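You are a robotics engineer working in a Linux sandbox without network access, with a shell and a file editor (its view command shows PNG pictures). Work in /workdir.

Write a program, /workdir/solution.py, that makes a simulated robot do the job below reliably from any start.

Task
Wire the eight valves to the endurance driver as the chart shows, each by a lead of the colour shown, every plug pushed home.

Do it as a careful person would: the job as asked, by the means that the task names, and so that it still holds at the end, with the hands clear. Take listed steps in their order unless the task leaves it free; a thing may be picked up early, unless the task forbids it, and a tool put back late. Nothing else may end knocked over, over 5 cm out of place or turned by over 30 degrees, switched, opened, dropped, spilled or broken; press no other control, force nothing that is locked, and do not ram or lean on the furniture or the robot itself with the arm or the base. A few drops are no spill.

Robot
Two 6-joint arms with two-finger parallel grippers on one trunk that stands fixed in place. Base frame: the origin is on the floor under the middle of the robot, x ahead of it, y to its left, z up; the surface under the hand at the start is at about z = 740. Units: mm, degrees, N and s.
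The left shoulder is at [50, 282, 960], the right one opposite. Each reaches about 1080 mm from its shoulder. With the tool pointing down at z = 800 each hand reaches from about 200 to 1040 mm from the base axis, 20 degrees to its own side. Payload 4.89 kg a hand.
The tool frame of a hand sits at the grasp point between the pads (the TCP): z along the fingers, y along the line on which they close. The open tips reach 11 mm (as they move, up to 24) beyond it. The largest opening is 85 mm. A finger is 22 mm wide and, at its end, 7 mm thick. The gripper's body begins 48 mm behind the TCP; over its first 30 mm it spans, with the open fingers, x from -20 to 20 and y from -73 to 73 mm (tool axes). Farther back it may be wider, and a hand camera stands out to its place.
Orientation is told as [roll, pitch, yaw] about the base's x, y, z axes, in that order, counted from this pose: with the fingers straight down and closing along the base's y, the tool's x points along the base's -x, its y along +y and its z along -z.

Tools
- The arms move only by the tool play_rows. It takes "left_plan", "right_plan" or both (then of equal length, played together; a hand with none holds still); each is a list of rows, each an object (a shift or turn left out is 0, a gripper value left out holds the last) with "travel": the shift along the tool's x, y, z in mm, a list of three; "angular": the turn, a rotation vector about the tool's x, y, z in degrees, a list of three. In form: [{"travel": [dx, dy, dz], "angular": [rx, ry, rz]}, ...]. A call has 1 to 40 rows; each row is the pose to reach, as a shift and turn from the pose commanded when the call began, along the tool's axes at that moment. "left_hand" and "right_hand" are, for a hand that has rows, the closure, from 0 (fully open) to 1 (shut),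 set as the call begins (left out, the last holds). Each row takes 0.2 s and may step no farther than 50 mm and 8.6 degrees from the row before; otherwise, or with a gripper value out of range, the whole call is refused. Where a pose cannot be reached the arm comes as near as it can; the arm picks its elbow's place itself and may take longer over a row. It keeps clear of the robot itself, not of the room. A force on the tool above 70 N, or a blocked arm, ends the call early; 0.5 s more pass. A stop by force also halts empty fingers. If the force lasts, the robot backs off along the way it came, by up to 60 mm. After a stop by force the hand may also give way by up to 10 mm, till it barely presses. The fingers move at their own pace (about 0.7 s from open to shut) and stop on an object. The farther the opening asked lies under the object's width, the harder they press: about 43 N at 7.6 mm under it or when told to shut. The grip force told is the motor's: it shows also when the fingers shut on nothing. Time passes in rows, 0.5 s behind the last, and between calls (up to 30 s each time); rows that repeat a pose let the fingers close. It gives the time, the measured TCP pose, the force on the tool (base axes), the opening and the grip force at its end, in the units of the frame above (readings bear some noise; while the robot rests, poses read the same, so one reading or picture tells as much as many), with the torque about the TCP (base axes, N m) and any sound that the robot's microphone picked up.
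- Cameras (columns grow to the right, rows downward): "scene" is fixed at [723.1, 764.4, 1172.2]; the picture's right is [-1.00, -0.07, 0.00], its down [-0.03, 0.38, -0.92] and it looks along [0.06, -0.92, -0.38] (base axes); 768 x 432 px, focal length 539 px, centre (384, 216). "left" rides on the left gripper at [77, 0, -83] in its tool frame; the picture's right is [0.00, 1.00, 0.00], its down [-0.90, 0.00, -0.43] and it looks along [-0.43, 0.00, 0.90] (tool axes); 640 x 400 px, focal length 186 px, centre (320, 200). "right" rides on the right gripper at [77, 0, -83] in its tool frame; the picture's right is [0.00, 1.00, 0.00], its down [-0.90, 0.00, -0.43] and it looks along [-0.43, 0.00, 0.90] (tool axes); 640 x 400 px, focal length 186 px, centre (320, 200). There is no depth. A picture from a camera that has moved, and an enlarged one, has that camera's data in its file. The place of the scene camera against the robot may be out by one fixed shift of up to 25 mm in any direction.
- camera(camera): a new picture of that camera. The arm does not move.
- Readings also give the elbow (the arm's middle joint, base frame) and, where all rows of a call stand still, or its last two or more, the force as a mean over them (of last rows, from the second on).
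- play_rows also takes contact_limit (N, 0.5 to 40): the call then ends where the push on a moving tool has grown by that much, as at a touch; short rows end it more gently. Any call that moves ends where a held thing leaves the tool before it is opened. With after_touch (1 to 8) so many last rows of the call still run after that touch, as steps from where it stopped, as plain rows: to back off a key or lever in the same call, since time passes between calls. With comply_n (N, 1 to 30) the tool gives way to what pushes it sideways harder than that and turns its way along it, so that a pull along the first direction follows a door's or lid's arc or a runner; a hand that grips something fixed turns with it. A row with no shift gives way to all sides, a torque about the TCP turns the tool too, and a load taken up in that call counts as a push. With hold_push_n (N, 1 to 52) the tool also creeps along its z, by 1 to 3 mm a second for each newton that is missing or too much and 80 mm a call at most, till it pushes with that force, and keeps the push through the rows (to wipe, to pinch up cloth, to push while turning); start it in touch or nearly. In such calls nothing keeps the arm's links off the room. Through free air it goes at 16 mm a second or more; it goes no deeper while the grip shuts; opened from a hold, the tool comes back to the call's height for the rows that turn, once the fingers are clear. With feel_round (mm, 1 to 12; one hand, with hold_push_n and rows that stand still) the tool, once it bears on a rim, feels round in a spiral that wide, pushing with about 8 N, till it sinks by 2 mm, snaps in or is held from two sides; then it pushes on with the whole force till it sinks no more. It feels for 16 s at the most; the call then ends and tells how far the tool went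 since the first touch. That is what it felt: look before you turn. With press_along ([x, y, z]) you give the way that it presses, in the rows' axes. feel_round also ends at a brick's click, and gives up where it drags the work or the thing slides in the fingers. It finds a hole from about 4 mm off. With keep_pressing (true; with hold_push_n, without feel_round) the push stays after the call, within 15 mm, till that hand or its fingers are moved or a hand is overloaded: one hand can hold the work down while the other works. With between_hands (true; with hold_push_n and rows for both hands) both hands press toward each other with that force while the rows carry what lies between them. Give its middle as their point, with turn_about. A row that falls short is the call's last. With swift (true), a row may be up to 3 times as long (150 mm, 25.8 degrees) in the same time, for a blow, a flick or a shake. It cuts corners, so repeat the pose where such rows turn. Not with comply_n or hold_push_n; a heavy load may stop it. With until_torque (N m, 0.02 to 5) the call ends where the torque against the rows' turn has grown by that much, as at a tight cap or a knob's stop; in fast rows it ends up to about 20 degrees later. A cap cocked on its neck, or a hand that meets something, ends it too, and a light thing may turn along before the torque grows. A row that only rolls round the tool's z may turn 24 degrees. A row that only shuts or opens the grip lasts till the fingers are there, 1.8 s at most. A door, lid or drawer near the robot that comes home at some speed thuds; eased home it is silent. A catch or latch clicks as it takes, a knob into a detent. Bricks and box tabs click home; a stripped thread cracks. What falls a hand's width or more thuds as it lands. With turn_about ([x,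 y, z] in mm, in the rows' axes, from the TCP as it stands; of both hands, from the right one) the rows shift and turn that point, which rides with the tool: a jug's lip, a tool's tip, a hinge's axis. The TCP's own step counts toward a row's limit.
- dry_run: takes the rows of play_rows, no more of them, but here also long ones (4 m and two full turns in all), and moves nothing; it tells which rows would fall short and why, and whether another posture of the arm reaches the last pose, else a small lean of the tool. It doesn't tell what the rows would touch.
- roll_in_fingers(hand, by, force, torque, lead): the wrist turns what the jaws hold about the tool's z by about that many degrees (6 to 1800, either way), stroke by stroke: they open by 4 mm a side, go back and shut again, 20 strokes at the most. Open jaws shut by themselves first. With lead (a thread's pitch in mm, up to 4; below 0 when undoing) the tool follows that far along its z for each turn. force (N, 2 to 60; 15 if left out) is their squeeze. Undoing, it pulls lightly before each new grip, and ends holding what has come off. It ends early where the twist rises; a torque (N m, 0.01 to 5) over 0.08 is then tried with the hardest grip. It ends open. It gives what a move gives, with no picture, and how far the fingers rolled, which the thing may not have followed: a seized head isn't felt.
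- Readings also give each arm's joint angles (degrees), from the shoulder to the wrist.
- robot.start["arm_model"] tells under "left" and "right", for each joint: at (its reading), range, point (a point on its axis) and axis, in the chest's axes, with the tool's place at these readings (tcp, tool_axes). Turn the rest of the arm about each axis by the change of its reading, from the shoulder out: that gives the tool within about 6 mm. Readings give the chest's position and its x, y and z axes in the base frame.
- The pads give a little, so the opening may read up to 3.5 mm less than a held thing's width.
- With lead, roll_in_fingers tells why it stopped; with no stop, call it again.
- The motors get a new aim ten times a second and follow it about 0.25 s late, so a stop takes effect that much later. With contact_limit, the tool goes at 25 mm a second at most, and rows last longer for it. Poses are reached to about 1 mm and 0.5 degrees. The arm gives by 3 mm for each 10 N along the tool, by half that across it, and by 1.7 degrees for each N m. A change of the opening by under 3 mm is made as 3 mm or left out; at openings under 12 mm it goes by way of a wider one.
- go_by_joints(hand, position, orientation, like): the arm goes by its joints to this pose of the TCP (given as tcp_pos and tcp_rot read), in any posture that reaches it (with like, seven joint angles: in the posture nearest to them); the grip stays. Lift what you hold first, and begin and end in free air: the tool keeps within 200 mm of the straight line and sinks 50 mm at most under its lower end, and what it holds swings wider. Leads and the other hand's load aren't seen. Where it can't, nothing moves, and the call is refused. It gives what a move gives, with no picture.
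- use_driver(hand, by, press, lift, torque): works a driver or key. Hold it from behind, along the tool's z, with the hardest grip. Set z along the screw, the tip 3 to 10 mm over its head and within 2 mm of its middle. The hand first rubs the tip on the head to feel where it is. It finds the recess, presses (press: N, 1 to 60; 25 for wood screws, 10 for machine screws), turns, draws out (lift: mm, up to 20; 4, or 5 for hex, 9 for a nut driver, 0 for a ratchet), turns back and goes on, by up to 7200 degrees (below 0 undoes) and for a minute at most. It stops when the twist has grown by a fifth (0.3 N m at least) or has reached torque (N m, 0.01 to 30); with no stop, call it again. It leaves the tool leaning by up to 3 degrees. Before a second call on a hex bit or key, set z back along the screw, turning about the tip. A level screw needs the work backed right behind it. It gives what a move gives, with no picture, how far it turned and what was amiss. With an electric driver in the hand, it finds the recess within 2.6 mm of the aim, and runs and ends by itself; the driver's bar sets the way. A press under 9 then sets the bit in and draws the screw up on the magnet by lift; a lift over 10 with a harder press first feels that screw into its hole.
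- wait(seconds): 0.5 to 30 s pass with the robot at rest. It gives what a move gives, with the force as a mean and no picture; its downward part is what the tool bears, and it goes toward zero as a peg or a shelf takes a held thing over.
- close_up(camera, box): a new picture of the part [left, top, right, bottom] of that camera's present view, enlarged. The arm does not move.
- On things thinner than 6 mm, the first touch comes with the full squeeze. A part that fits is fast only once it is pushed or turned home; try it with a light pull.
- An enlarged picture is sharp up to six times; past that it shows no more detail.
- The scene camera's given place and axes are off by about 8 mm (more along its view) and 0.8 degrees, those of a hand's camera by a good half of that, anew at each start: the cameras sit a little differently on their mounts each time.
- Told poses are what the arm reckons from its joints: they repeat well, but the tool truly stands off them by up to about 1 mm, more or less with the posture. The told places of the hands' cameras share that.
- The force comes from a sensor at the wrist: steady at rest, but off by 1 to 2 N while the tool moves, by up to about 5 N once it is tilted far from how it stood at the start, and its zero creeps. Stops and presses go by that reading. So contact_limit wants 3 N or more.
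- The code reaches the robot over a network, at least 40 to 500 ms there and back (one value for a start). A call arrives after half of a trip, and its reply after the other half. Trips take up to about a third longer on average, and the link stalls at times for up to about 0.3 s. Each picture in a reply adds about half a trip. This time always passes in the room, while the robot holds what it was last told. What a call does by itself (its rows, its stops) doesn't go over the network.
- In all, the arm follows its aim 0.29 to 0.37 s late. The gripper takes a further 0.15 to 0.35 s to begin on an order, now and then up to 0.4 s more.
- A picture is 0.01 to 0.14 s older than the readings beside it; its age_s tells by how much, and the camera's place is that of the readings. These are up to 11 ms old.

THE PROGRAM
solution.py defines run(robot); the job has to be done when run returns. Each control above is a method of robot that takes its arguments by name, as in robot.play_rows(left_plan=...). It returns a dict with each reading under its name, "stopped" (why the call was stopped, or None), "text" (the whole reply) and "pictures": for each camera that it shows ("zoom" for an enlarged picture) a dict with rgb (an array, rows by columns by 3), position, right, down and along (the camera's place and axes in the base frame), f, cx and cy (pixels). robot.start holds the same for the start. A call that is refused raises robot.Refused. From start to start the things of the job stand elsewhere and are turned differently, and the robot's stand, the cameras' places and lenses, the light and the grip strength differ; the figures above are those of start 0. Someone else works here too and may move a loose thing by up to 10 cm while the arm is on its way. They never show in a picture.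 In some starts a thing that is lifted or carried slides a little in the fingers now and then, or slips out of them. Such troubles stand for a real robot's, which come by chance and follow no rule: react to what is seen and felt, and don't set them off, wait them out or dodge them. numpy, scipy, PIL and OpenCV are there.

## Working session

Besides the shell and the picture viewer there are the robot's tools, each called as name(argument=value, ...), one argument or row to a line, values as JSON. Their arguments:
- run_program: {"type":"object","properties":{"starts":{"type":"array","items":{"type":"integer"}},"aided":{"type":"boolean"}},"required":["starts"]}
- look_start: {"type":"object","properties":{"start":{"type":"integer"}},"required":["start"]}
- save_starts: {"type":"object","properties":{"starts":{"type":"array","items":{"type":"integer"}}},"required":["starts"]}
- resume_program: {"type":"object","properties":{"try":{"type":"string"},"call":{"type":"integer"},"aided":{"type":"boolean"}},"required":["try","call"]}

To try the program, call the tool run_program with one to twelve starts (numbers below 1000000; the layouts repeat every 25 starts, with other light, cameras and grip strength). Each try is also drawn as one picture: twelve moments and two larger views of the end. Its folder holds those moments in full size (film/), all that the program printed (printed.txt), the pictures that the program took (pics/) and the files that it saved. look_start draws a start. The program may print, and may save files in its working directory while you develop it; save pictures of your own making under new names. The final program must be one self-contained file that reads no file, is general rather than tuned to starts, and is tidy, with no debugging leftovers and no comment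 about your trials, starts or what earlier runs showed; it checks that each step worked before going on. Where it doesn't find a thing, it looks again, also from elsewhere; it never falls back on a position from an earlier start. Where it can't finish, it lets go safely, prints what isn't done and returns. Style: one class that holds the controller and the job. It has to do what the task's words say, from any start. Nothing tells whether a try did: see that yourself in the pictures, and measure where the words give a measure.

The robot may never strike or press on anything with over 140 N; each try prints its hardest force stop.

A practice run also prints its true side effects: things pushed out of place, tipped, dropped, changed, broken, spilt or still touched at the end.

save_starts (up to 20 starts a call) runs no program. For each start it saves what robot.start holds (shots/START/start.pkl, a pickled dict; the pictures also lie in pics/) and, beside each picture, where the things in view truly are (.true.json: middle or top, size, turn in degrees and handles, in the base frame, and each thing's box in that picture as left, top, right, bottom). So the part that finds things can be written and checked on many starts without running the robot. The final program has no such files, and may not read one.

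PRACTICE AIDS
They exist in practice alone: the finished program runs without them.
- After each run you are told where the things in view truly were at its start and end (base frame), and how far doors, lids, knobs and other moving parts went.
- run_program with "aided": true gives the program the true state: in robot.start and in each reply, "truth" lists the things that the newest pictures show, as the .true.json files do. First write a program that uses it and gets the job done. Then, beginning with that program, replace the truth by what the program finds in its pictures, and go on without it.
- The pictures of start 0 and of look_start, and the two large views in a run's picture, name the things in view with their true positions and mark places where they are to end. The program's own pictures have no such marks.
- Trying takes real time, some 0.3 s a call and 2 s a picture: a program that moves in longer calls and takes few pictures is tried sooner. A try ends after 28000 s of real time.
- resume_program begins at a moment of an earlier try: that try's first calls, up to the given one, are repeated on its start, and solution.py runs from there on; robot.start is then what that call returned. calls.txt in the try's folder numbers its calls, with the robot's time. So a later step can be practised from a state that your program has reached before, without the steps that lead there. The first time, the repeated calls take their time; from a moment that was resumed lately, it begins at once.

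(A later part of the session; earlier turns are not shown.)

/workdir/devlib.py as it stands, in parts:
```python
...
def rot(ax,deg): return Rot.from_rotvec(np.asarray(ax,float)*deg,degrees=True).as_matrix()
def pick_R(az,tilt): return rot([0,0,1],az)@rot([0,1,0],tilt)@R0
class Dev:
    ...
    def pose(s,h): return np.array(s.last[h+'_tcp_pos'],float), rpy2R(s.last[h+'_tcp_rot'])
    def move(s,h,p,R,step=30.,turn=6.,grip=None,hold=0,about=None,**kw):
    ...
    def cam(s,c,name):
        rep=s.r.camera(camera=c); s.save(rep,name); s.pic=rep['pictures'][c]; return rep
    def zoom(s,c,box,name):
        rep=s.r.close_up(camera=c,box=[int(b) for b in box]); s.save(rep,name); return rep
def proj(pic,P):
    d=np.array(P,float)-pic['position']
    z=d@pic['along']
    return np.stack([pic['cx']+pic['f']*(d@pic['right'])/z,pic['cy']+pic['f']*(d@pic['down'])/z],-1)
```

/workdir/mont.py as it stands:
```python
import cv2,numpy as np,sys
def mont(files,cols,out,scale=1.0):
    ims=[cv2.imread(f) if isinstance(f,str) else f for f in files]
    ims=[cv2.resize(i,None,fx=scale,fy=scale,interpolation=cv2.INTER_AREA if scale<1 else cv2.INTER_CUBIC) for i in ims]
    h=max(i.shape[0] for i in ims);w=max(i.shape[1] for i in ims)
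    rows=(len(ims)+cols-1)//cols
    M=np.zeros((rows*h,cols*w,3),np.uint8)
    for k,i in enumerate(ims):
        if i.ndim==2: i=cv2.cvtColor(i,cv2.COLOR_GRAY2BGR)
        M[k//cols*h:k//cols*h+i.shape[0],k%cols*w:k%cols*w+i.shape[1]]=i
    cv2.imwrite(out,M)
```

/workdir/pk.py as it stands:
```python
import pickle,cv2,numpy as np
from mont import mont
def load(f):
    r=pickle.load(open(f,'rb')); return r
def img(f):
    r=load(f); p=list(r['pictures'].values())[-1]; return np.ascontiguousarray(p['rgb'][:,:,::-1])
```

run_program(
  starts=[0],
)

```text
start 0: the program ran to its end; ended at 49 s after 37 calls; force stops 0; side effects: wr yellow1 b is still touched; picture: runs/004_start0/film.png
truly, at the start (base frame, mm): yellow test lead middle [1026.0, 246.0, 743.0]; yellow plug middle [924.0, 284.0, 747.0], turned -98.0 degrees; yellow plug middle [918.0, 237.0, 747.0], turned -98.0 degrees; blue test lead middle [1008.0, 135.0, 743.0]; blue plug middle [913.0, 186.0, 747.0], turned -105.0 degrees; blue plug middle [901.0, 138.0, 747.0], turned -106.0 degrees; blue test lead middle [933.0, -13.0, 743.0]; blue plug middle [831.0, 20.0, 747.0], turned -95.0 degrees; blue plug middle [827.0, -28.0, 747.0], turned -95.0 degrees; yellow test lead middle [931.0, 101.0, 744.0]; yellow plug middle [825.0, 102.0, 747.0], turned -78.0 degrees; yellow plug middle [830.0, 64.0, 747.0], turned -80.0 degrees; blue test lead middle [933.0, -198.0, 743.0]; blue plug middle [836.0, -151.0, 747.0], turned -103.0 degrees; blue plug middle [825.0, -198.0, 747.0], turned -103.0 degrees; yellow test lead middle [937.0, -104.0, 743.0]
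truly, at the end (base frame, mm): yellow test lead middle [800.0, 231.0, 834.0]; yellow plug middle [838.0, 354.0, 750.0], turned 160.0 degrees; yellow plug middle [716.0, 236.0, 862.0], turned -95.0 degrees; blue test lead middle [1008.0, 135.0, 743.0]; blue plug middle [913.0, 186.0, 747.0], turned -105.0 degrees; blue plug middle [901.0, 138.0, 747.0], turned -106.0 degrees; blue test lead middle [933.0, -13.0, 743.0]; blue plug middle [831.0, 20.0, 747.0], turned -95.0 degrees; blue plug middle [827.0, -28.0, 747.0], turned -95.0 degrees; yellow test lead middle [931.0, 101.0, 744.0]; yellow plug middle [825.0, 102.0, 747.0], turned -78.0 degrees; yellow plug middle [830.0, 64.0, 747.0], turned -80.0 degrees; blue test lead middle [933.0, -198.0, 743.0]; blue plug middle [836.0, -151.0, 747.0], turned -103.0 degrees; blue plug middle [825.0, -198.0, 747.0], turned -103.0 degrees; yellow test lead middle [937.0, -104.0, 743.0]
real 2.8 []
{'stopped': None, 'text': 'taken', 'taken': ''}
mv [923.  236.3 825. ] err [-0.5 -0.   0. ] [ 0.   0.  -0.1] F [0.2, -0.7, 0.3] w 30.4 0.0 stop None t 19.6 real 2.3 []
mv [923.  236.3 775. ] err [-0.2 -0.2  0.9] [-0.  -0.1 -0.1] F [0.1, -0.8, 0.1] w 30.4 0.1 stop None t 21.1 real 1.2 []
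mv [923.  236.3 757. ] err [-0.3  0.1  6.2] [ 0.   0.  -0.1] F [-0.4, -0.2, 1.4] w 30.4 0.1 stop stopped in row 5 (left hand): the force on the tool changed by as much as was asked; the commanded pose now lies on the row's line, as far along as the tool got t 23.0 real 1.9 ["stopped in row 5 (left hand): the force on the tool changed by as much as was asked; the commanded pose now lies on the row's line, as far along as the tool got"]
mv [922.7 236.4 765.2] err [-0.1  0.  -0.1] [-0.  -0.1 -0.1] F [0.2, -0.3, -0.3] w 30.4 0.1 stop None t 24.0 real 1.0 []
mv [922.7 236.4 765.2] err [-0.1  0.  -0.2] [-0.  -0.1 -0.1] F [0.1, -0.2, -0.2] w 13.5 42.7 stop None t 26.6 real 3.3 []
mv [923.  236.3 785. ] err [ 0.   0.2 -0.4] [-0.  -0.1 -0.1] F [-0.3, 0.0, -0.7] w 13.5 42.9 stop None t 27.9 real 1.6 []
mv [815. 250. 785.] err [ 0.2 -0.5 -0.7] [-0.   0.1  0.2] F [0.6, -0.7, -0.1] w 13.5 43.2 stop None t 30.6 real 5.1 []
mv [815.  250.  765.2] err [ 0.5 -0.9 -0.1] [-0.   0.1  0.2] F [-0.4, -0.1, 1.3] w 13.5 42.8 stop None t 32.4 real 2.9 []
mv [815.  250.  765.2] err [ 0.5 -0.9 -0.1] [-0.   0.1  0.2] F [0.1, 0.3, 0.1] w 18.5 0.1 stop None t 34.2 real 2.3 []
mv [823.5 253.1 770.6] err [ 0.2 -0.1  0.4] [-0.2 -0.1  0.2] F [0.1, -0.5, -0.6] w 18.5 0.1 stop None t 36.2 real 3.0 []
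mv [823.5 253.1 754.6] err [ 0.3  0.  14.4] [-0.2  0.1  0.1] F [-0.3, -0.3, -0.1] w 18.5 0.5 stop stopped in row 3 (left hand): the force on the tool changed by as much as was asked; the commanded pose now lies on the row's line, as far along as the tool got t 37.5 real 2.3 ["stopped in row 3 (left hand): the force on the tool changed by as much as was asked; the commanded pose now lies on the row's line, as far along as the tool got"]
mv [823.8 253.1 771. ] err [-0.1 -0.2  0.5] [0.2 0.1 0. ] F [0.3, -1.1, -0.8] w 18.5 0.1 stop None t 38.5 real 1.4 []
mv [823.8 253.1 771. ] err [0.1 0.  1. ] [ 0.3 -0.3  0.1] F [0.2, 0.1, 1.6] w 14.8 42.9 stop None t 40.9 real 2.3 []
mv [823.5 253.1 862.6] err [-0.4 -0.6 -0.4] [0.2 0.1 0. ] F [0.0, -0.7, -1.0] w 14.3 42.6 stop None t 43.1 real 3.6 []
mv [690.4 234.  879. ] err [-0.2 -1.  -0.5] [ 0.2 -0.1  0. ] F [-1.1, 0.3, 1.0] w 14.3 42.8 stop None t 47.4 real 7.7 []
```

```bash
cd /workdir; python3 -c "
from pk import *
mont([img(f'runs/004_start0/{n}.pkl') for n in 'p0 s0 p1 p2 s1 p3 p4 s2 s3 p5 p6 s4'.split()],3,'v/a.png',0.85)
"
```

```text
(no output)
```

View /workdir/v/a.png

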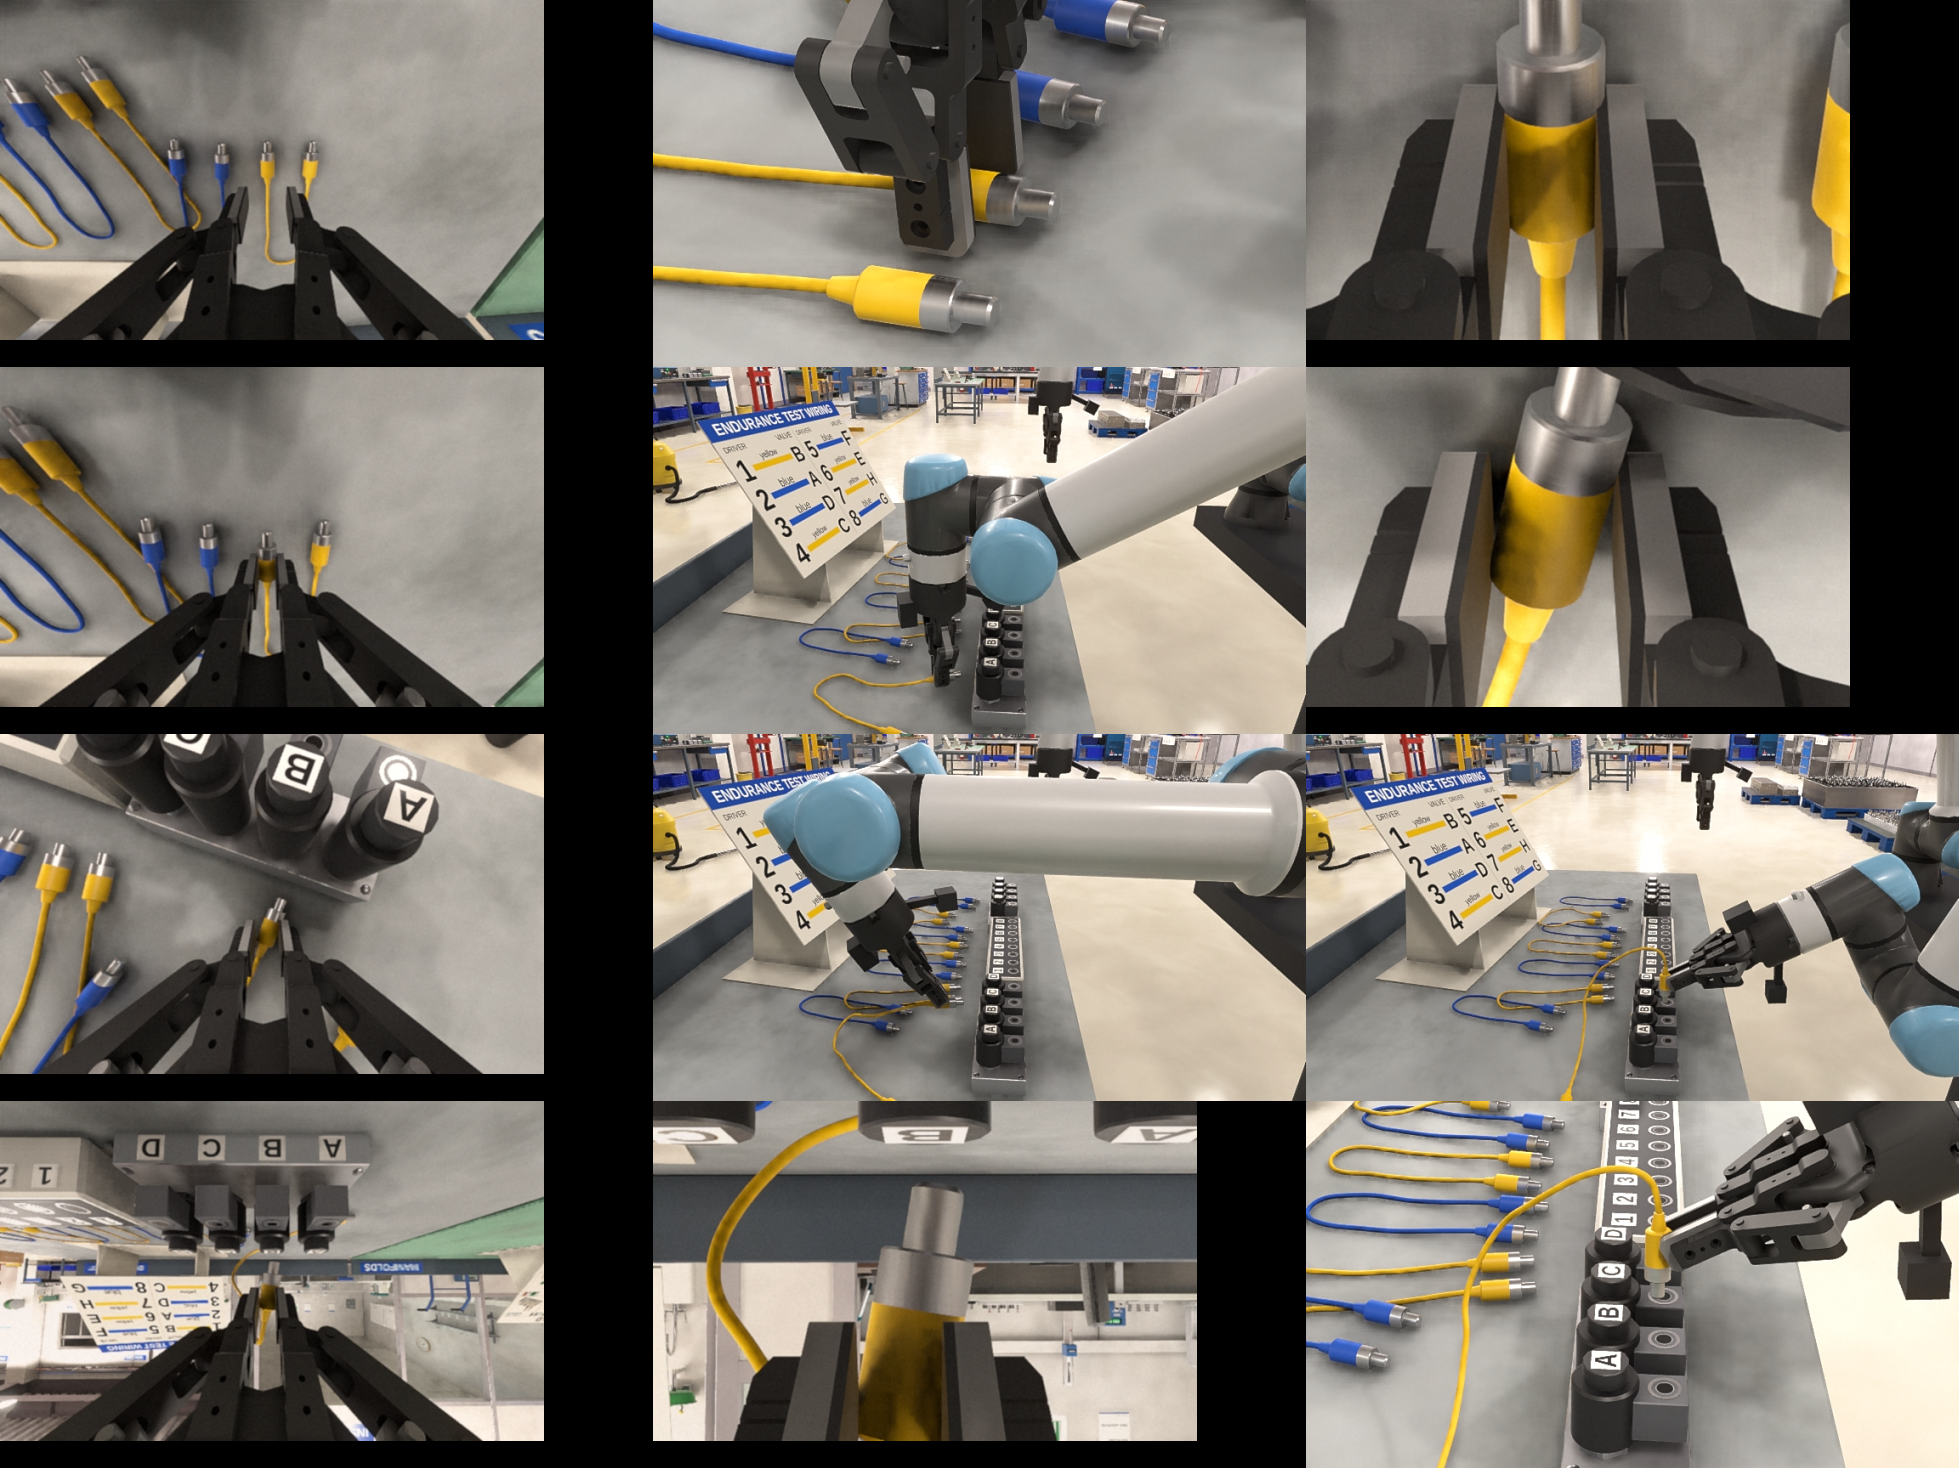

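View /workdir/runs/004_start0/film.png

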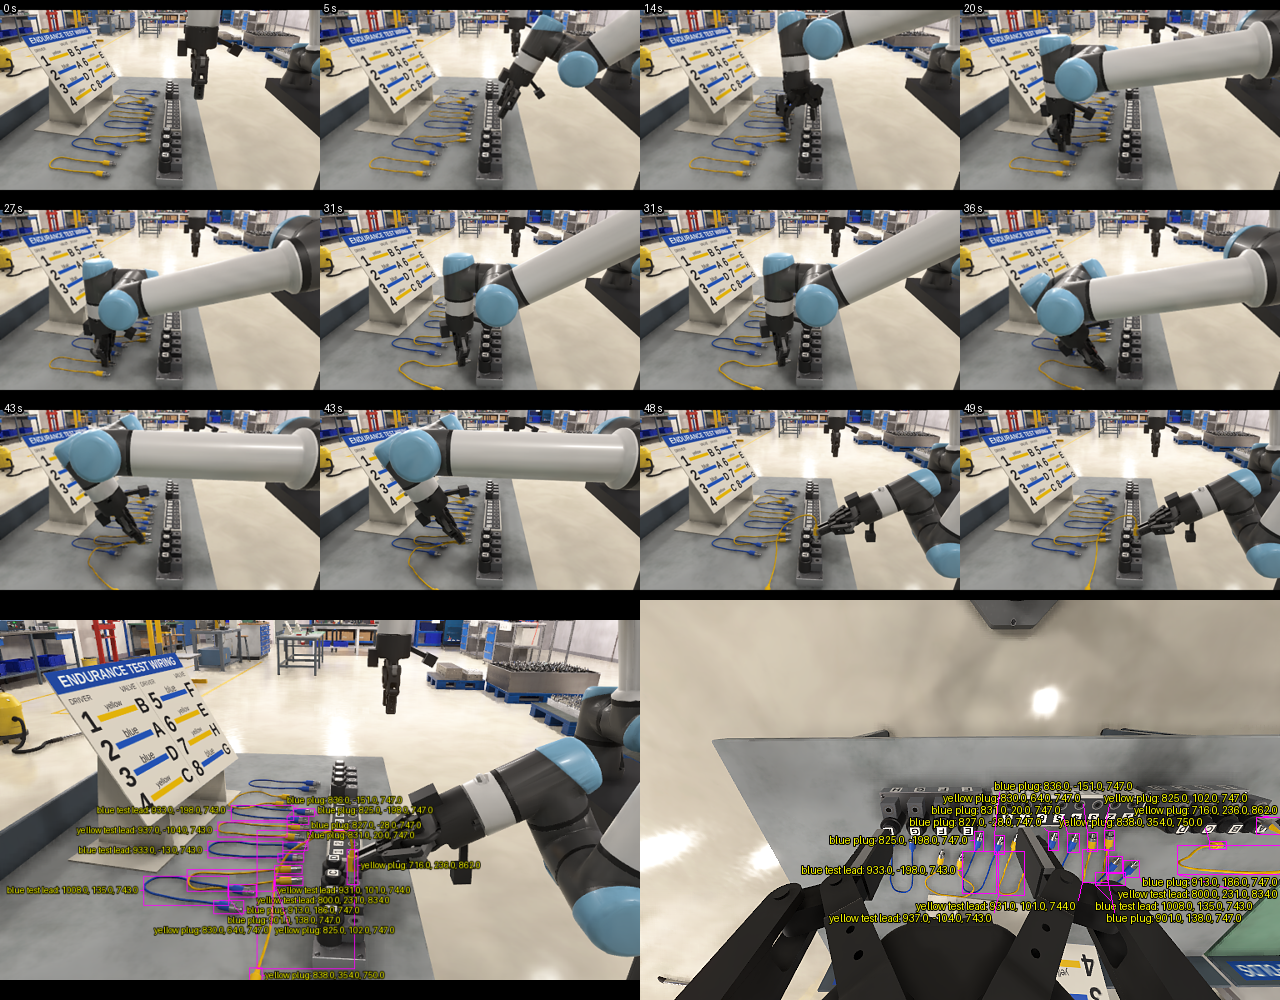

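```bash
cd /workdir; cat > t2.py <<'E'
from pk import *
from devlib import *
def ortho(p,x0,x1,y0,y1,z,s):
    xs=np.arange(x1,x0,-s); ys=np.arange(y1,y0,-s)
    X,Y=np.meshgrid(xs,ys,indexing='ij')
    uv=proj(p,np.stack([X,Y,np.full_like(X,z)],-1)).astype(np.float32)
    return cv2.remap(np.ascontiguousarray(p['rgb'][:,:,::-1]),uv[...,0]-0.5,uv[...,1]-0.5,cv2.INTER_CUBIC)
if __name__=='__main__':
    ims=[]
    for k in range(5):
        p=load(f'runs/004_start0/cal{k}.pkl')['pictures']['left']
        ims+=[p['rgb'][:,:,::-1],ortho(p,580,900,-170,340,792,0.8)]
    mont(ims,2,'v/a.png')
E
python3 t2.py
```

```text
(no output)
```

View /workdir/v/a.png

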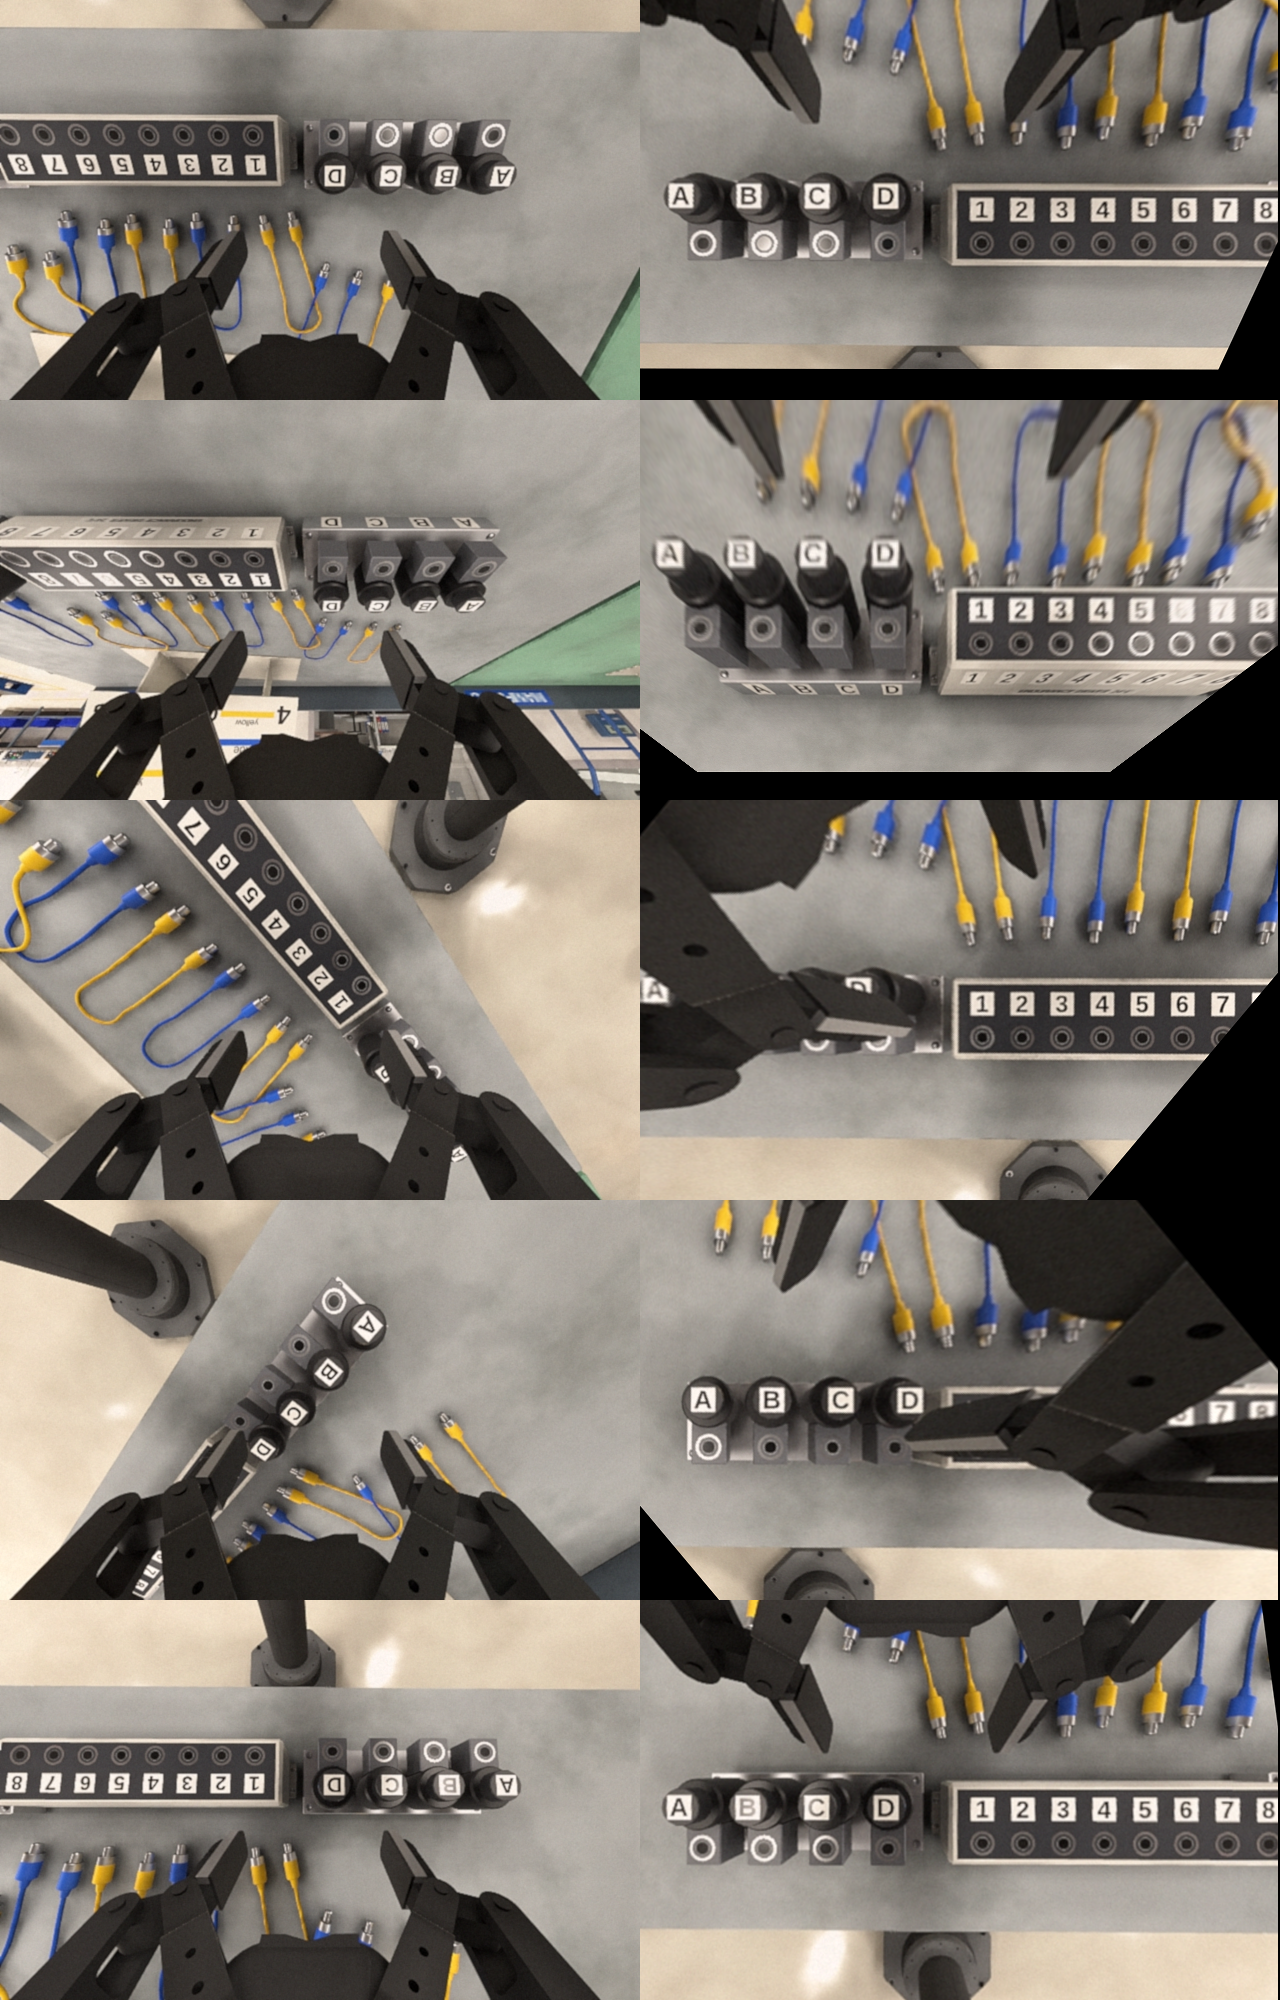

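```bash
cd /workdir; cat > t3.py <<'E'
from pk import *
from devlib import *
from scipy.optimize import least_squares
def patch(p,c,half,s):
    g=np.arange(-half,half+s/2,s); X,Y=np.meshgrid(g,g,indexing='ij')
    uv=proj(p,np.stack([X+c[0],Y+c[1],np.full_like(X,c[2])],-1)).astype(np.float32)
    if uv.min()<1 or uv[...,0].max()>639 or uv[...,1].max()>399: return None
    gr=p['rgb'].astype(np.float32).mean(2)
    return cv2.remap(gr,uv[...,0]-0.5,uv[...,1]-0.5,cv2.INTER_CUBIC)
def ring(p,c,reach=6,s=0.25):
    r=10.5
    I=patch(p,c,r+reach,s)
    if I is None: return None
    I=np.log(np.maximum(I,0)+20)
    gx=cv2.Sobel(I,cv2.CV_32F,0,1);gy=cv2.Sobel(I,cv2.CV_32F,1,0)
    m=np.hypot(gx,gy)+1e-6
    a=(gx*gx-gy*gy)/m; b=2*gx*gy/m
    g=np.arange(-r,r+s/2,s);X,Y=np.meshgrid(g,g,indexing='ij');rr=np.hypot(X,Y)+1e-6
    w=((rr>3)&(rr<r))/rr
    ka=((X*X-Y*Y)/rr**2*w).astype(np.float32);kb=(2*X*Y/rr**2*w).astype(np.float32)
    S=cv2.matchTemplate(a,ka,cv2.TM_CCORR)+cv2.matchTemplate(b,kb,cv2.TM_CCORR)
    N=cv2.matchTemplate(m,w.astype(np.float32),cv2.TM_CCORR)
    i,j=np.unravel_index(S.argmax(),S.shape)
    if min(i,j)<1 or max(i,j)>S.shape[0]-2: return None
    di=0.5*(S[i-1,j]-S[i+1,j])/(S[i-1,j]-2*S[i,j]+S[i+1,j]); dj=0.5*(S[i,j-1]-S[i,j+1])/(S[i,j-1]-2*S[i,j]+S[i,j+1])
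    return np.array([c[0]+(i+di)*s-reach,c[1]+(j+dj)*s-reach,c[2]]),S[i,j]/N[i,j]
def fix(p,e,df=0):
    A=np.stack([p['right'],p['down'],p['along']],1); B=A@Rot.from_rotvec(e[3:],degrees=True).as_matrix()
    return dict(p,position=p['position']+A@e[:3],right=B[:,0],down=B[:,1],along=B[:,2],f=p['f']*(1+df))
if __name__=='__main__':
  pics=[load(f'runs/004_start0/cal{k}.pkl')['pictures']['left'] for k in range(5)]+[load(f'runs/003_start0/{k}.pkl')['pictures']['left'] for k in 'aeg']
  def pts(v):
    out=[]
    for (x,y,z,a),n,pitch in ((v[0:4],8,-v[8]),(v[4:8],4,v[9])):
        for k in range(n): out.append([x-np.sin(np.radians(a))*k*pitch,y+np.cos(np.radians(a))*k*pitch,z])
    return np.array(out)
  x=np.array([705.4,67,792.5,0,706,141.5,804,0,32,46]+[0]*6+[0,0.])
  for it,free in enumerate((0,0,1)):
    obs=[]
    for i,p in enumerate(pics):
        q=fix(p,x[10:16])
        for j,c in enumerate(pts(x)):
            r=ring(q,c)
            if r and r[1]>0.6: obs.append((i,j,proj(q,r[0]),r[1]))
    def res(x):
        P=pts(x);Q=[fix(p,x[10:16],x[16]*free) for p in pics]
        out=[]
        for i,j,uv,_ in obs:
            u=proj(Q[i],P[j])-[320,200]; u=u*(1+free*x[17]*(u@u)/186.5**2)+[320,200]
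            out.append(u-uv)
        return np.array(out).ravel()
    s=least_squares(res,x,loss='soft_l1',f_scale=0.3);x=s.x;r=s.fun.reshape(-1,2)
    print(len(obs),x.round(3),'rms',r.std().round(3))
  for i in range(len(pics)):
      k=[n for n,o in enumerate(obs) if o[0]==i]; print(i,[obs[n][1] for n in k],r[k].mean(0).round(2),r[k].std(0).round(2),np.round([obs[n][3] for n in k],2))
  print(pts(x).round(1))
E
python3 t3.py
```

```text
71 [ 7.08779e+02  7.13080e+01  7.92668e+02  8.00000e-03  7.08778e+02
  1.45343e+02  8.05783e+02  2.10000e-02  3.19810e+01  4.59030e+01
  2.66700e+00  3.04600e+00  5.38000e-01  1.39000e-01  4.91000e-01
 -8.50000e-02  0.00000e+00  0.00000e+00] rms 0.153
71 [ 7.08790e+02  7.13090e+01  7.92641e+02  4.00000e-03  7.08775e+02
  1.45331e+02  8.05803e+02  9.00000e-03  3.19860e+01  4.59060e+01
  2.64300e+00  3.04000e+00  5.31000e-01  1.31000e-01  4.96000e-01
 -8.10000e-02  0.00000e+00  0.00000e+00] rms 0.151
71 [ 7.08763e+02  7.13090e+01  7.92622e+02  5.00000e-03  7.08738e+02
  1.45316e+02  8.05794e+02  1.30000e-02  3.19910e+01  4.59180e+01
  2.60200e+00  2.92100e+00  7.14000e-01  9.80000e-02  5.09000e-01
 -8.10000e-02 -1.00000e-03 -0.00000e+00] rms 0.147
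0 [0, 1, 2, 3, 4, 5, 6, 8, 9, 10, 11] [0.02 0.16] [0.11 0.07] [0.92 0.92 0.92 0.91 0.9  0.89 0.92 0.93 0.9  0.89 0.94]
1 [0, 1, 2, 3, 4, 5, 6, 8, 9, 10, 11] [-0.04 -0.05] [0.19 0.09] [0.89 0.88 0.89 0.91 0.84 0.85 0.85 0.86 0.85 0.89 0.87]
2 [0, 1, 2, 3, 4, 5] [0.01 0.08] [0.09 0.08] [0.92 0.91 0.94 0.93 0.93 0.93]
3 [8, 9, 10, 11] [0.04 0.08] [0.03 0.07] [0.86 0.89 0.92 0.93]
4 [0, 1, 2, 3, 4, 5, 6, 8, 9, 10, 11] [ 0.16 -0.05] [0.12 0.07] [0.92 0.9  0.92 0.91 0.93 0.92 0.93 0.9  0.93 0.91 0.96]
5 [0, 1, 2, 3, 4, 5, 8, 9, 10, 11] [-0.18 -0.11] [0.21 0.08] [0.93 0.91 0.91 0.91 0.91 0.89 0.88 0.95 0.9  0.91]
6 [0, 1, 2, 3, 4, 8, 9, 10] [ 0.03 -0.08] [0.1  0.09] [0.94 0.94 0.95 0.93 0.92 0.94 0.95 0.9 ]
7 [0, 1, 2, 3, 4, 5, 6, 7, 8, 9] [-0.05  0.07] [0.07 0.08] [0.91 0.94 0.93 0.94 0.95 0.94 0.93 0.92 0.95 0.94]
[[ 708.8   71.3  792.6]
 [ 708.8   39.3  792.6]
 [ 708.8    7.3  792.6]
 [ 708.8  -24.7  792.6]
 [ 708.8  -56.7  792.6]
 [ 708.8  -88.6  792.6]
 [ 708.8 -120.6  792.6]
 [ 708.8 -152.6  792.6]
 [ 708.7  145.3  805.8]
 [ 708.7  191.2  805.8]
 [ 708.7  237.2  805.8]
 [ 708.7  283.1  805.8]]
```

```bash
cd /workdir; cat > body.py <<'E'
def pick(D,h,c,az,tilt,nm):
    tail=rot([0,0,1],az)@[1,0,0]
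    g=np.array(c,float)+tail*4
    R=pick_R(az,tilt); o=[0,0,19.5]
    D.move(h,g+[0,0,100],R,about=o,grip=26,step=40,turn=8)
    D.move(h,g+[0,0,5],R,about=o,step=40)
    D.move(h,g+[0,0,-5],R,about=o,step=2,contact_limit=4)
    p,R1=D.pose(h)
    D.move(h,p+[0,0,1.0],R,grip=0,hold=3)
    p,R1=D.pose(h)
    o=R1.T@(g-p); print('grip point',o); o[1]=0
    D.zoom(h,[265,185,375,254],nm+'a')
    D.move(h,g+[0,0,100],R,about=o,step=30)
    D.zoom(h,[265,185,375,254],nm+'b')
    return o
def insert(D,h,o,s,tilt,nm):
    R=pick_R(0,tilt-90)
    tip=o+R.T@[0,0,-29.5]
    s=np.array(s,float)
    D.move(h,s+[0,0,40],R,about=tip,step=20,turn=8)
    D.cam(h,nm+'c'); D.zoom(h,[265,185,375,254],nm+'d')
    D.move(h,s+[0,0,3],R,about=tip,step=20,hold=2)
    D.zoom('scene',[350,230,478,302] if s[1]<100 else [350,250,478,340],nm+'e')
    for dz in (0,-2,-4,-6,-8,-10,-12,-14,-16):
        L=D.move(h,s+[0,0,dz],R,about=tip,hold=1)
        if L['left_force'][2]>35: break
    D.zoom('scene',[350,230,478,302] if s[1]<100 else [350,250,478,340],nm+'f')
    D.zoom(h,[265,185,375,254],nm+'g')
    D.move(h,s+[0,0,-11],R,about=tip,hold=1)
    D.move(h,s+[0,0,-10],R,about=tip,hold=1)
    D.move(h,s+[0,0,-11],R,about=tip,hold=2,grip=22)
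    D.move(h,s+[-50,0,0],R,about=tip,step=25)
    D.cam('scene',nm+'h')
def run(robot):
    D=Dev(robot); h='left'
    o=pick(D,h,[825,102,747],12,15,'p')
    insert(D,h,o,[708.7,191.2,805.8],15,'p')
    D.move(h,[650,150,950],pick_R(0,-30))
    D.move(h,[800,150,950],pick_R(0,15))
    D.cam(h,'top')
E
cat devlib.py body.py > solution.py
```

```text
(no output)
```

run_program(
  starts=[0],
)

```text
start 0: the program ran to its end; ended at 37 s after 31 calls; force stops 0; side effects: none; picture: runs/005_start0/film.png
truly, at the start (base frame, mm): yellow test lead middle [1026.0, 246.0, 743.0]; yellow plug middle [924.0, 284.0, 747.0], turned -98.0 degrees; yellow plug middle [918.0, 237.0, 747.0], turned -98.0 degrees; blue test lead middle [1008.0, 135.0, 743.0]; blue plug middle [913.0, 186.0, 747.0], turned -105.0 degrees; blue plug middle [901.0, 138.0, 747.0], turned -106.0 degrees; blue test lead middle [933.0, -13.0, 743.0]; blue plug middle [831.0, 20.0, 747.0], turned -95.0 degrees; blue plug middle [827.0, -28.0, 747.0], turned -95.0 degrees; yellow test lead middle [931.0, 101.0, 744.0]; yellow plug middle [825.0, 102.0, 747.0], turned -78.0 degrees; yellow plug middle [830.0, 64.0, 747.0], turned -80.0 degrees; blue test lead middle [933.0, -198.0, 743.0]; blue plug middle [836.0, -151.0, 747.0], turned -103.0 degrees; blue plug middle [825.0, -198.0, 747.0], turned -103.0 degrees; yellow test lead middle [937.0, -104.0, 743.0]
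truly, at the end (base frame, mm): yellow test lead middle [1026.0, 246.0, 743.0]; yellow plug middle [924.0, 284.0, 747.0], turned -98.0 degrees; yellow plug middle [918.0, 237.0, 747.0], turned -98.0 degrees; blue test lead middle [808.0, 153.0, 757.0]; blue plug middle [877.0, 229.0, 747.0], turned 149.0 degrees; blue plug middle [855.0, 246.0, 747.0], turned 7.0 degrees; blue test lead middle [933.0, -13.0, 743.0]; blue plug middle [831.0, 20.0, 747.0], turned -95.0 degrees; blue plug middle [827.0, -28.0, 747.0], turned -95.0 degrees; yellow test lead middle [780.0, 165.0, 794.0]; yellow plug middle [710.0, 192.0, 821.0], turned -90.0 degrees; yellow plug middle [770.0, 29.0, 747.0], turned -10.0 degrees; blue test lead middle [933.0, -198.0, 743.0]; blue plug middle [836.0, -151.0, 747.0], turned -103.0 degrees; blue plug middle [825.0, -198.0, 747.0], turned -103.0 degrees; yellow test lead middle [937.0, -104.0, 743.0]
ong as the tool got t 5.7 real 2.8 ["stopped in row 5 (left hand): the force on the tool changed by as much as was asked; the commanded pose now lies on the row's line, as far along as the tool got"]
mv [833.4 103.9 766.5] err [0.1 0.3 0.1] [ 0. -0.  0.] F [0.2, -0.6, 0.1] w 14.0 42.7 stop None t 7.3 real 3.5 []
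grip point [-0.46378334 -0.38467535 20.16714276]
mv [833.6 103.8 866.6] err [ 0.6 -0.  -0.7] [-0.   0.1  0. ] F [0.1, -0.7, -0.8] w 14.0 42.8 stop None t 9.2 real 5.5 []
mv [689.1 191.2 880.1] err [-0.3 -0.2  0.2] [0.1 0.2 0.1] F [-1.8, 0.4, 1.7] w 14.0 42.8 stop None t 12.6 real 14.6 []
mv [689.1 191.2 843.1] err [ 0.1 -0.4 -0.4] [ 0.   0.2 -0. ] F [-1.5, 0.9, 2.1] w 14.0 43.2 stop None t 14.7 real 7.2 []
mv [689.1 191.2 840.1] err [-0.1 -0.2 -0.2] [ 0.   0.1 -0. ] F [-1.3, 0.2, 2.6] w 14.0 43.0 stop None t 16.2 real 3.9 []
mv [689.1 191.2 838.1] err [1.2 0.5 0.4] [ 0.1 -0.1  0.1] F [1.3, 2.0, 3.9] w 14.0 42.9 stop None t 17.4 real 3.2 []
mv [689.1 191.2 836.1] err [1.  0.4 1.4] [ 0.  -0.3  0. ] F [1.4, 0.7, 6.7] w 14.0 42.8 stop None t 18.6 real 4.6 []
mv [689.1 191.2 834.1] err [1.  0.4 1.5] [ 0.  -0.3  0. ] F [2.0, 0.6, 7.6] w 14.0 42.4 stop None t 19.8 real 5.8 []
mv [689.1 191.2 832.1] err [0.9 0.6 2.8] [-0.  -0.5  0. ] F [1.9, 0.6, 9.8] w 14.0 42.7 stop None t 21.0 real 3.6 []
mv [689.1 191.2 830.1] err [0.8 0.7 4. ] [-0.  -0.7  0. ] F [1.4, 1.0, 13.1] w 14.0 42.7 stop None t 22.2 real 2.8 []
mv [689.1 191.2 828.1] err [0.8 0.3 5.3] [ 0.1 -0.9  0.2] F [1.2, 2.9, 14.9] w 14.0 42.8 stop None t 23.4 real 2.8 []
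mv [689.1 191.2 826.1] err [0.6 0.6 6.7] [-0.  -1.1  0.1] F [1.4, 1.6, 17.7] w 14.0 43.0 stop None t 24.5 real 2.7 []
mv [689.1 191.2 824.1] err [0.9 0.6 4.8] [ 0.  -0.7  0.2] F [0.9, 1.0, 13.9] w 14.0 43.0 stop None t 25.7 real 4.4 ['heard: snap']
mv [689.1 191.2 829.1] err [1.2 0.7 0. ] [ 0.  -0.1  0. ] F [2.0, 0.4, 3.3] w 14.0 42.4 stop None t 27.4 real 2.7 []
mv [689.1 191.2 830.1] err [ 1.3  0.7 -0.9] [ 0. -0. -0.] F [1.7, 0.2, 1.3] w 14.0 43.2 stop None t 28.6 real 2.0 []
mv [689.1 191.2 829.1] err [0.3 0.4 0.2] [ 0.   0.1 -0. ] F [-1.1, 0.7, 2.5] w 22.9 0.0 stop None t 30.0 real 2.1 []
mv [639.1 191.2 840.1] err [ 0.6 -0.2 -0.4] [-0.  -0.  -0.1] F [-1.2, 0.6, 1.8] w 22.9 0.0 stop None t 31.4 real 2.5 []
mv [650. 150. 950.] err [ 0.3  0.2 -0.3] [0.  0.1 0. ] F [-0.4, -0.1, 0.7] w 22.9 0.1 stop None t 34.0 real 2.7 []
mv [800. 150. 950.] err [0.4 0.3 0.3] [-0.1 -0.1  0. ] F [-0.3, -0.7, -0.5] w 22.9 0.0 stop None t 36.5 real 2.6 []
```

```bash
cd /workdir; python3 -c "
from pk import *
mont([img(f'runs/005_start0/{n}.pkl') for n in 'pa pb pc pd pe pf pg ph top'.split()],3,'v/a.png',0.85)
"
```

```text
(no output)
```

View /workdir/v/a.png

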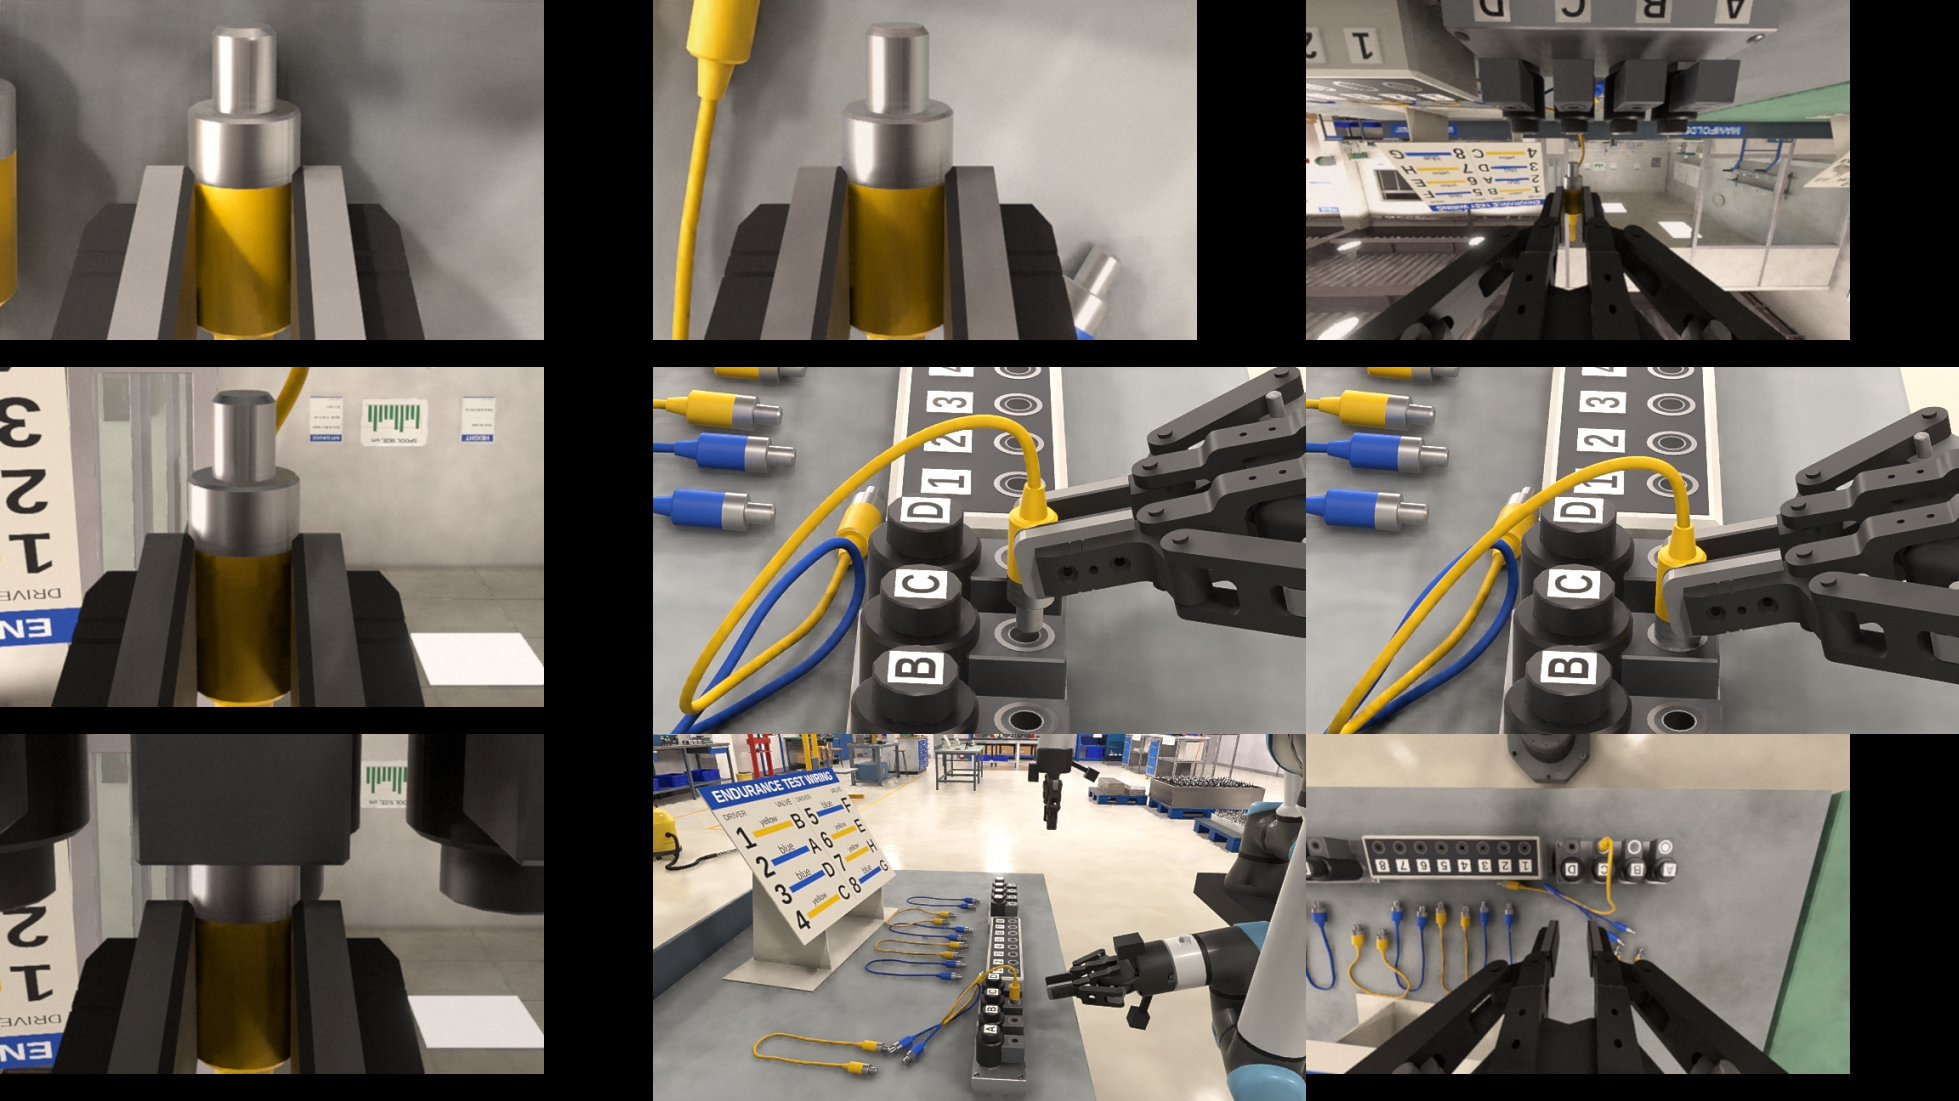

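```bash
cd /workdir; cat >> devlib.py <<'E'
def move2(s,T,step=40.,turn=8.,hold=0,grip=None,**kw):
    pl={};n=1;dw={}
    for h,(p,R) in T.items():
        p0,Ra=s.cmd[h]; d=Ra.T@(np.array(p,float)-p0); w=Rot.from_matrix(Ra.T@R).as_rotvec(degrees=True); dw[h]=d,w
        n=int(max(n,np.ceil(np.linalg.norm(d)/step),np.ceil(np.linalg.norm(w)/turn)))
    for h,(d,w) in dw.items():
        rows=[{'travel':list(map(float,d*k/n)),'angular':list(map(float,w*k/n))} for k in range(1,n+1)]
        kw[h+'_plan']=rows+[rows[-1]]*hold
        if grip is not None: kw[h+'_hand']=1-grip/85.
        s.cmd[h]=(np.array(T[h][0],float),T[h][1])
    t=time.time(); s.last=L=s.r.play_rows(**kw)
    print('mv2',[np.round(s.pose(h)[0]-s.cmd[h][0],1) for h in T],L['stopped'],L['clock'],'real %.1f'%(time.time()-t))
Dev.move2=move2
E
cat > body.py <<'E'
def run(robot):
    D=Dev(robot)
    def both(p,az,t,mid=50):
        D.move2({h:([p[0],mid+sg*p[1],p[2]],pick_R(az*sg,t)) for h,sg in (('left',1),('right',-1))},hold=1,grip=0)
    both([860,230,1020],0,-10)
    for h in ('left','right'):
        D.cam(h,h+'0')
        for k,b in enumerate(([170,50,330,150],[310,50,470,150],[170,140,330,240],[310,140,470,240])): D.zoom(h,b,h+'0z%d'%k)
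    both([790,190,900],0,15)
    for h in ('left','right'): D.cam(h,h+'1')
    both([730,190,900],0,-35)
    for h in ('left','right'): D.cam(h,h+'2')
    both([750,170,900],45,10)
    for h in ('left','right'): D.cam(h,h+'3')
    both([750,260,900],-45,10)
    for h in ('left','right'): D.cam(h,h+'4')
    both([780,190,1050],0,-75)
    for h in ('left','right'):
        D.cam(h,h+'5')
    D.zoom('left',[130,70,370,220],'left5z')
    D.zoom('right',[270,70,510,220],'right5z')
E
cat devlib.py body.py > solution.py
```

```text
(no output)
```

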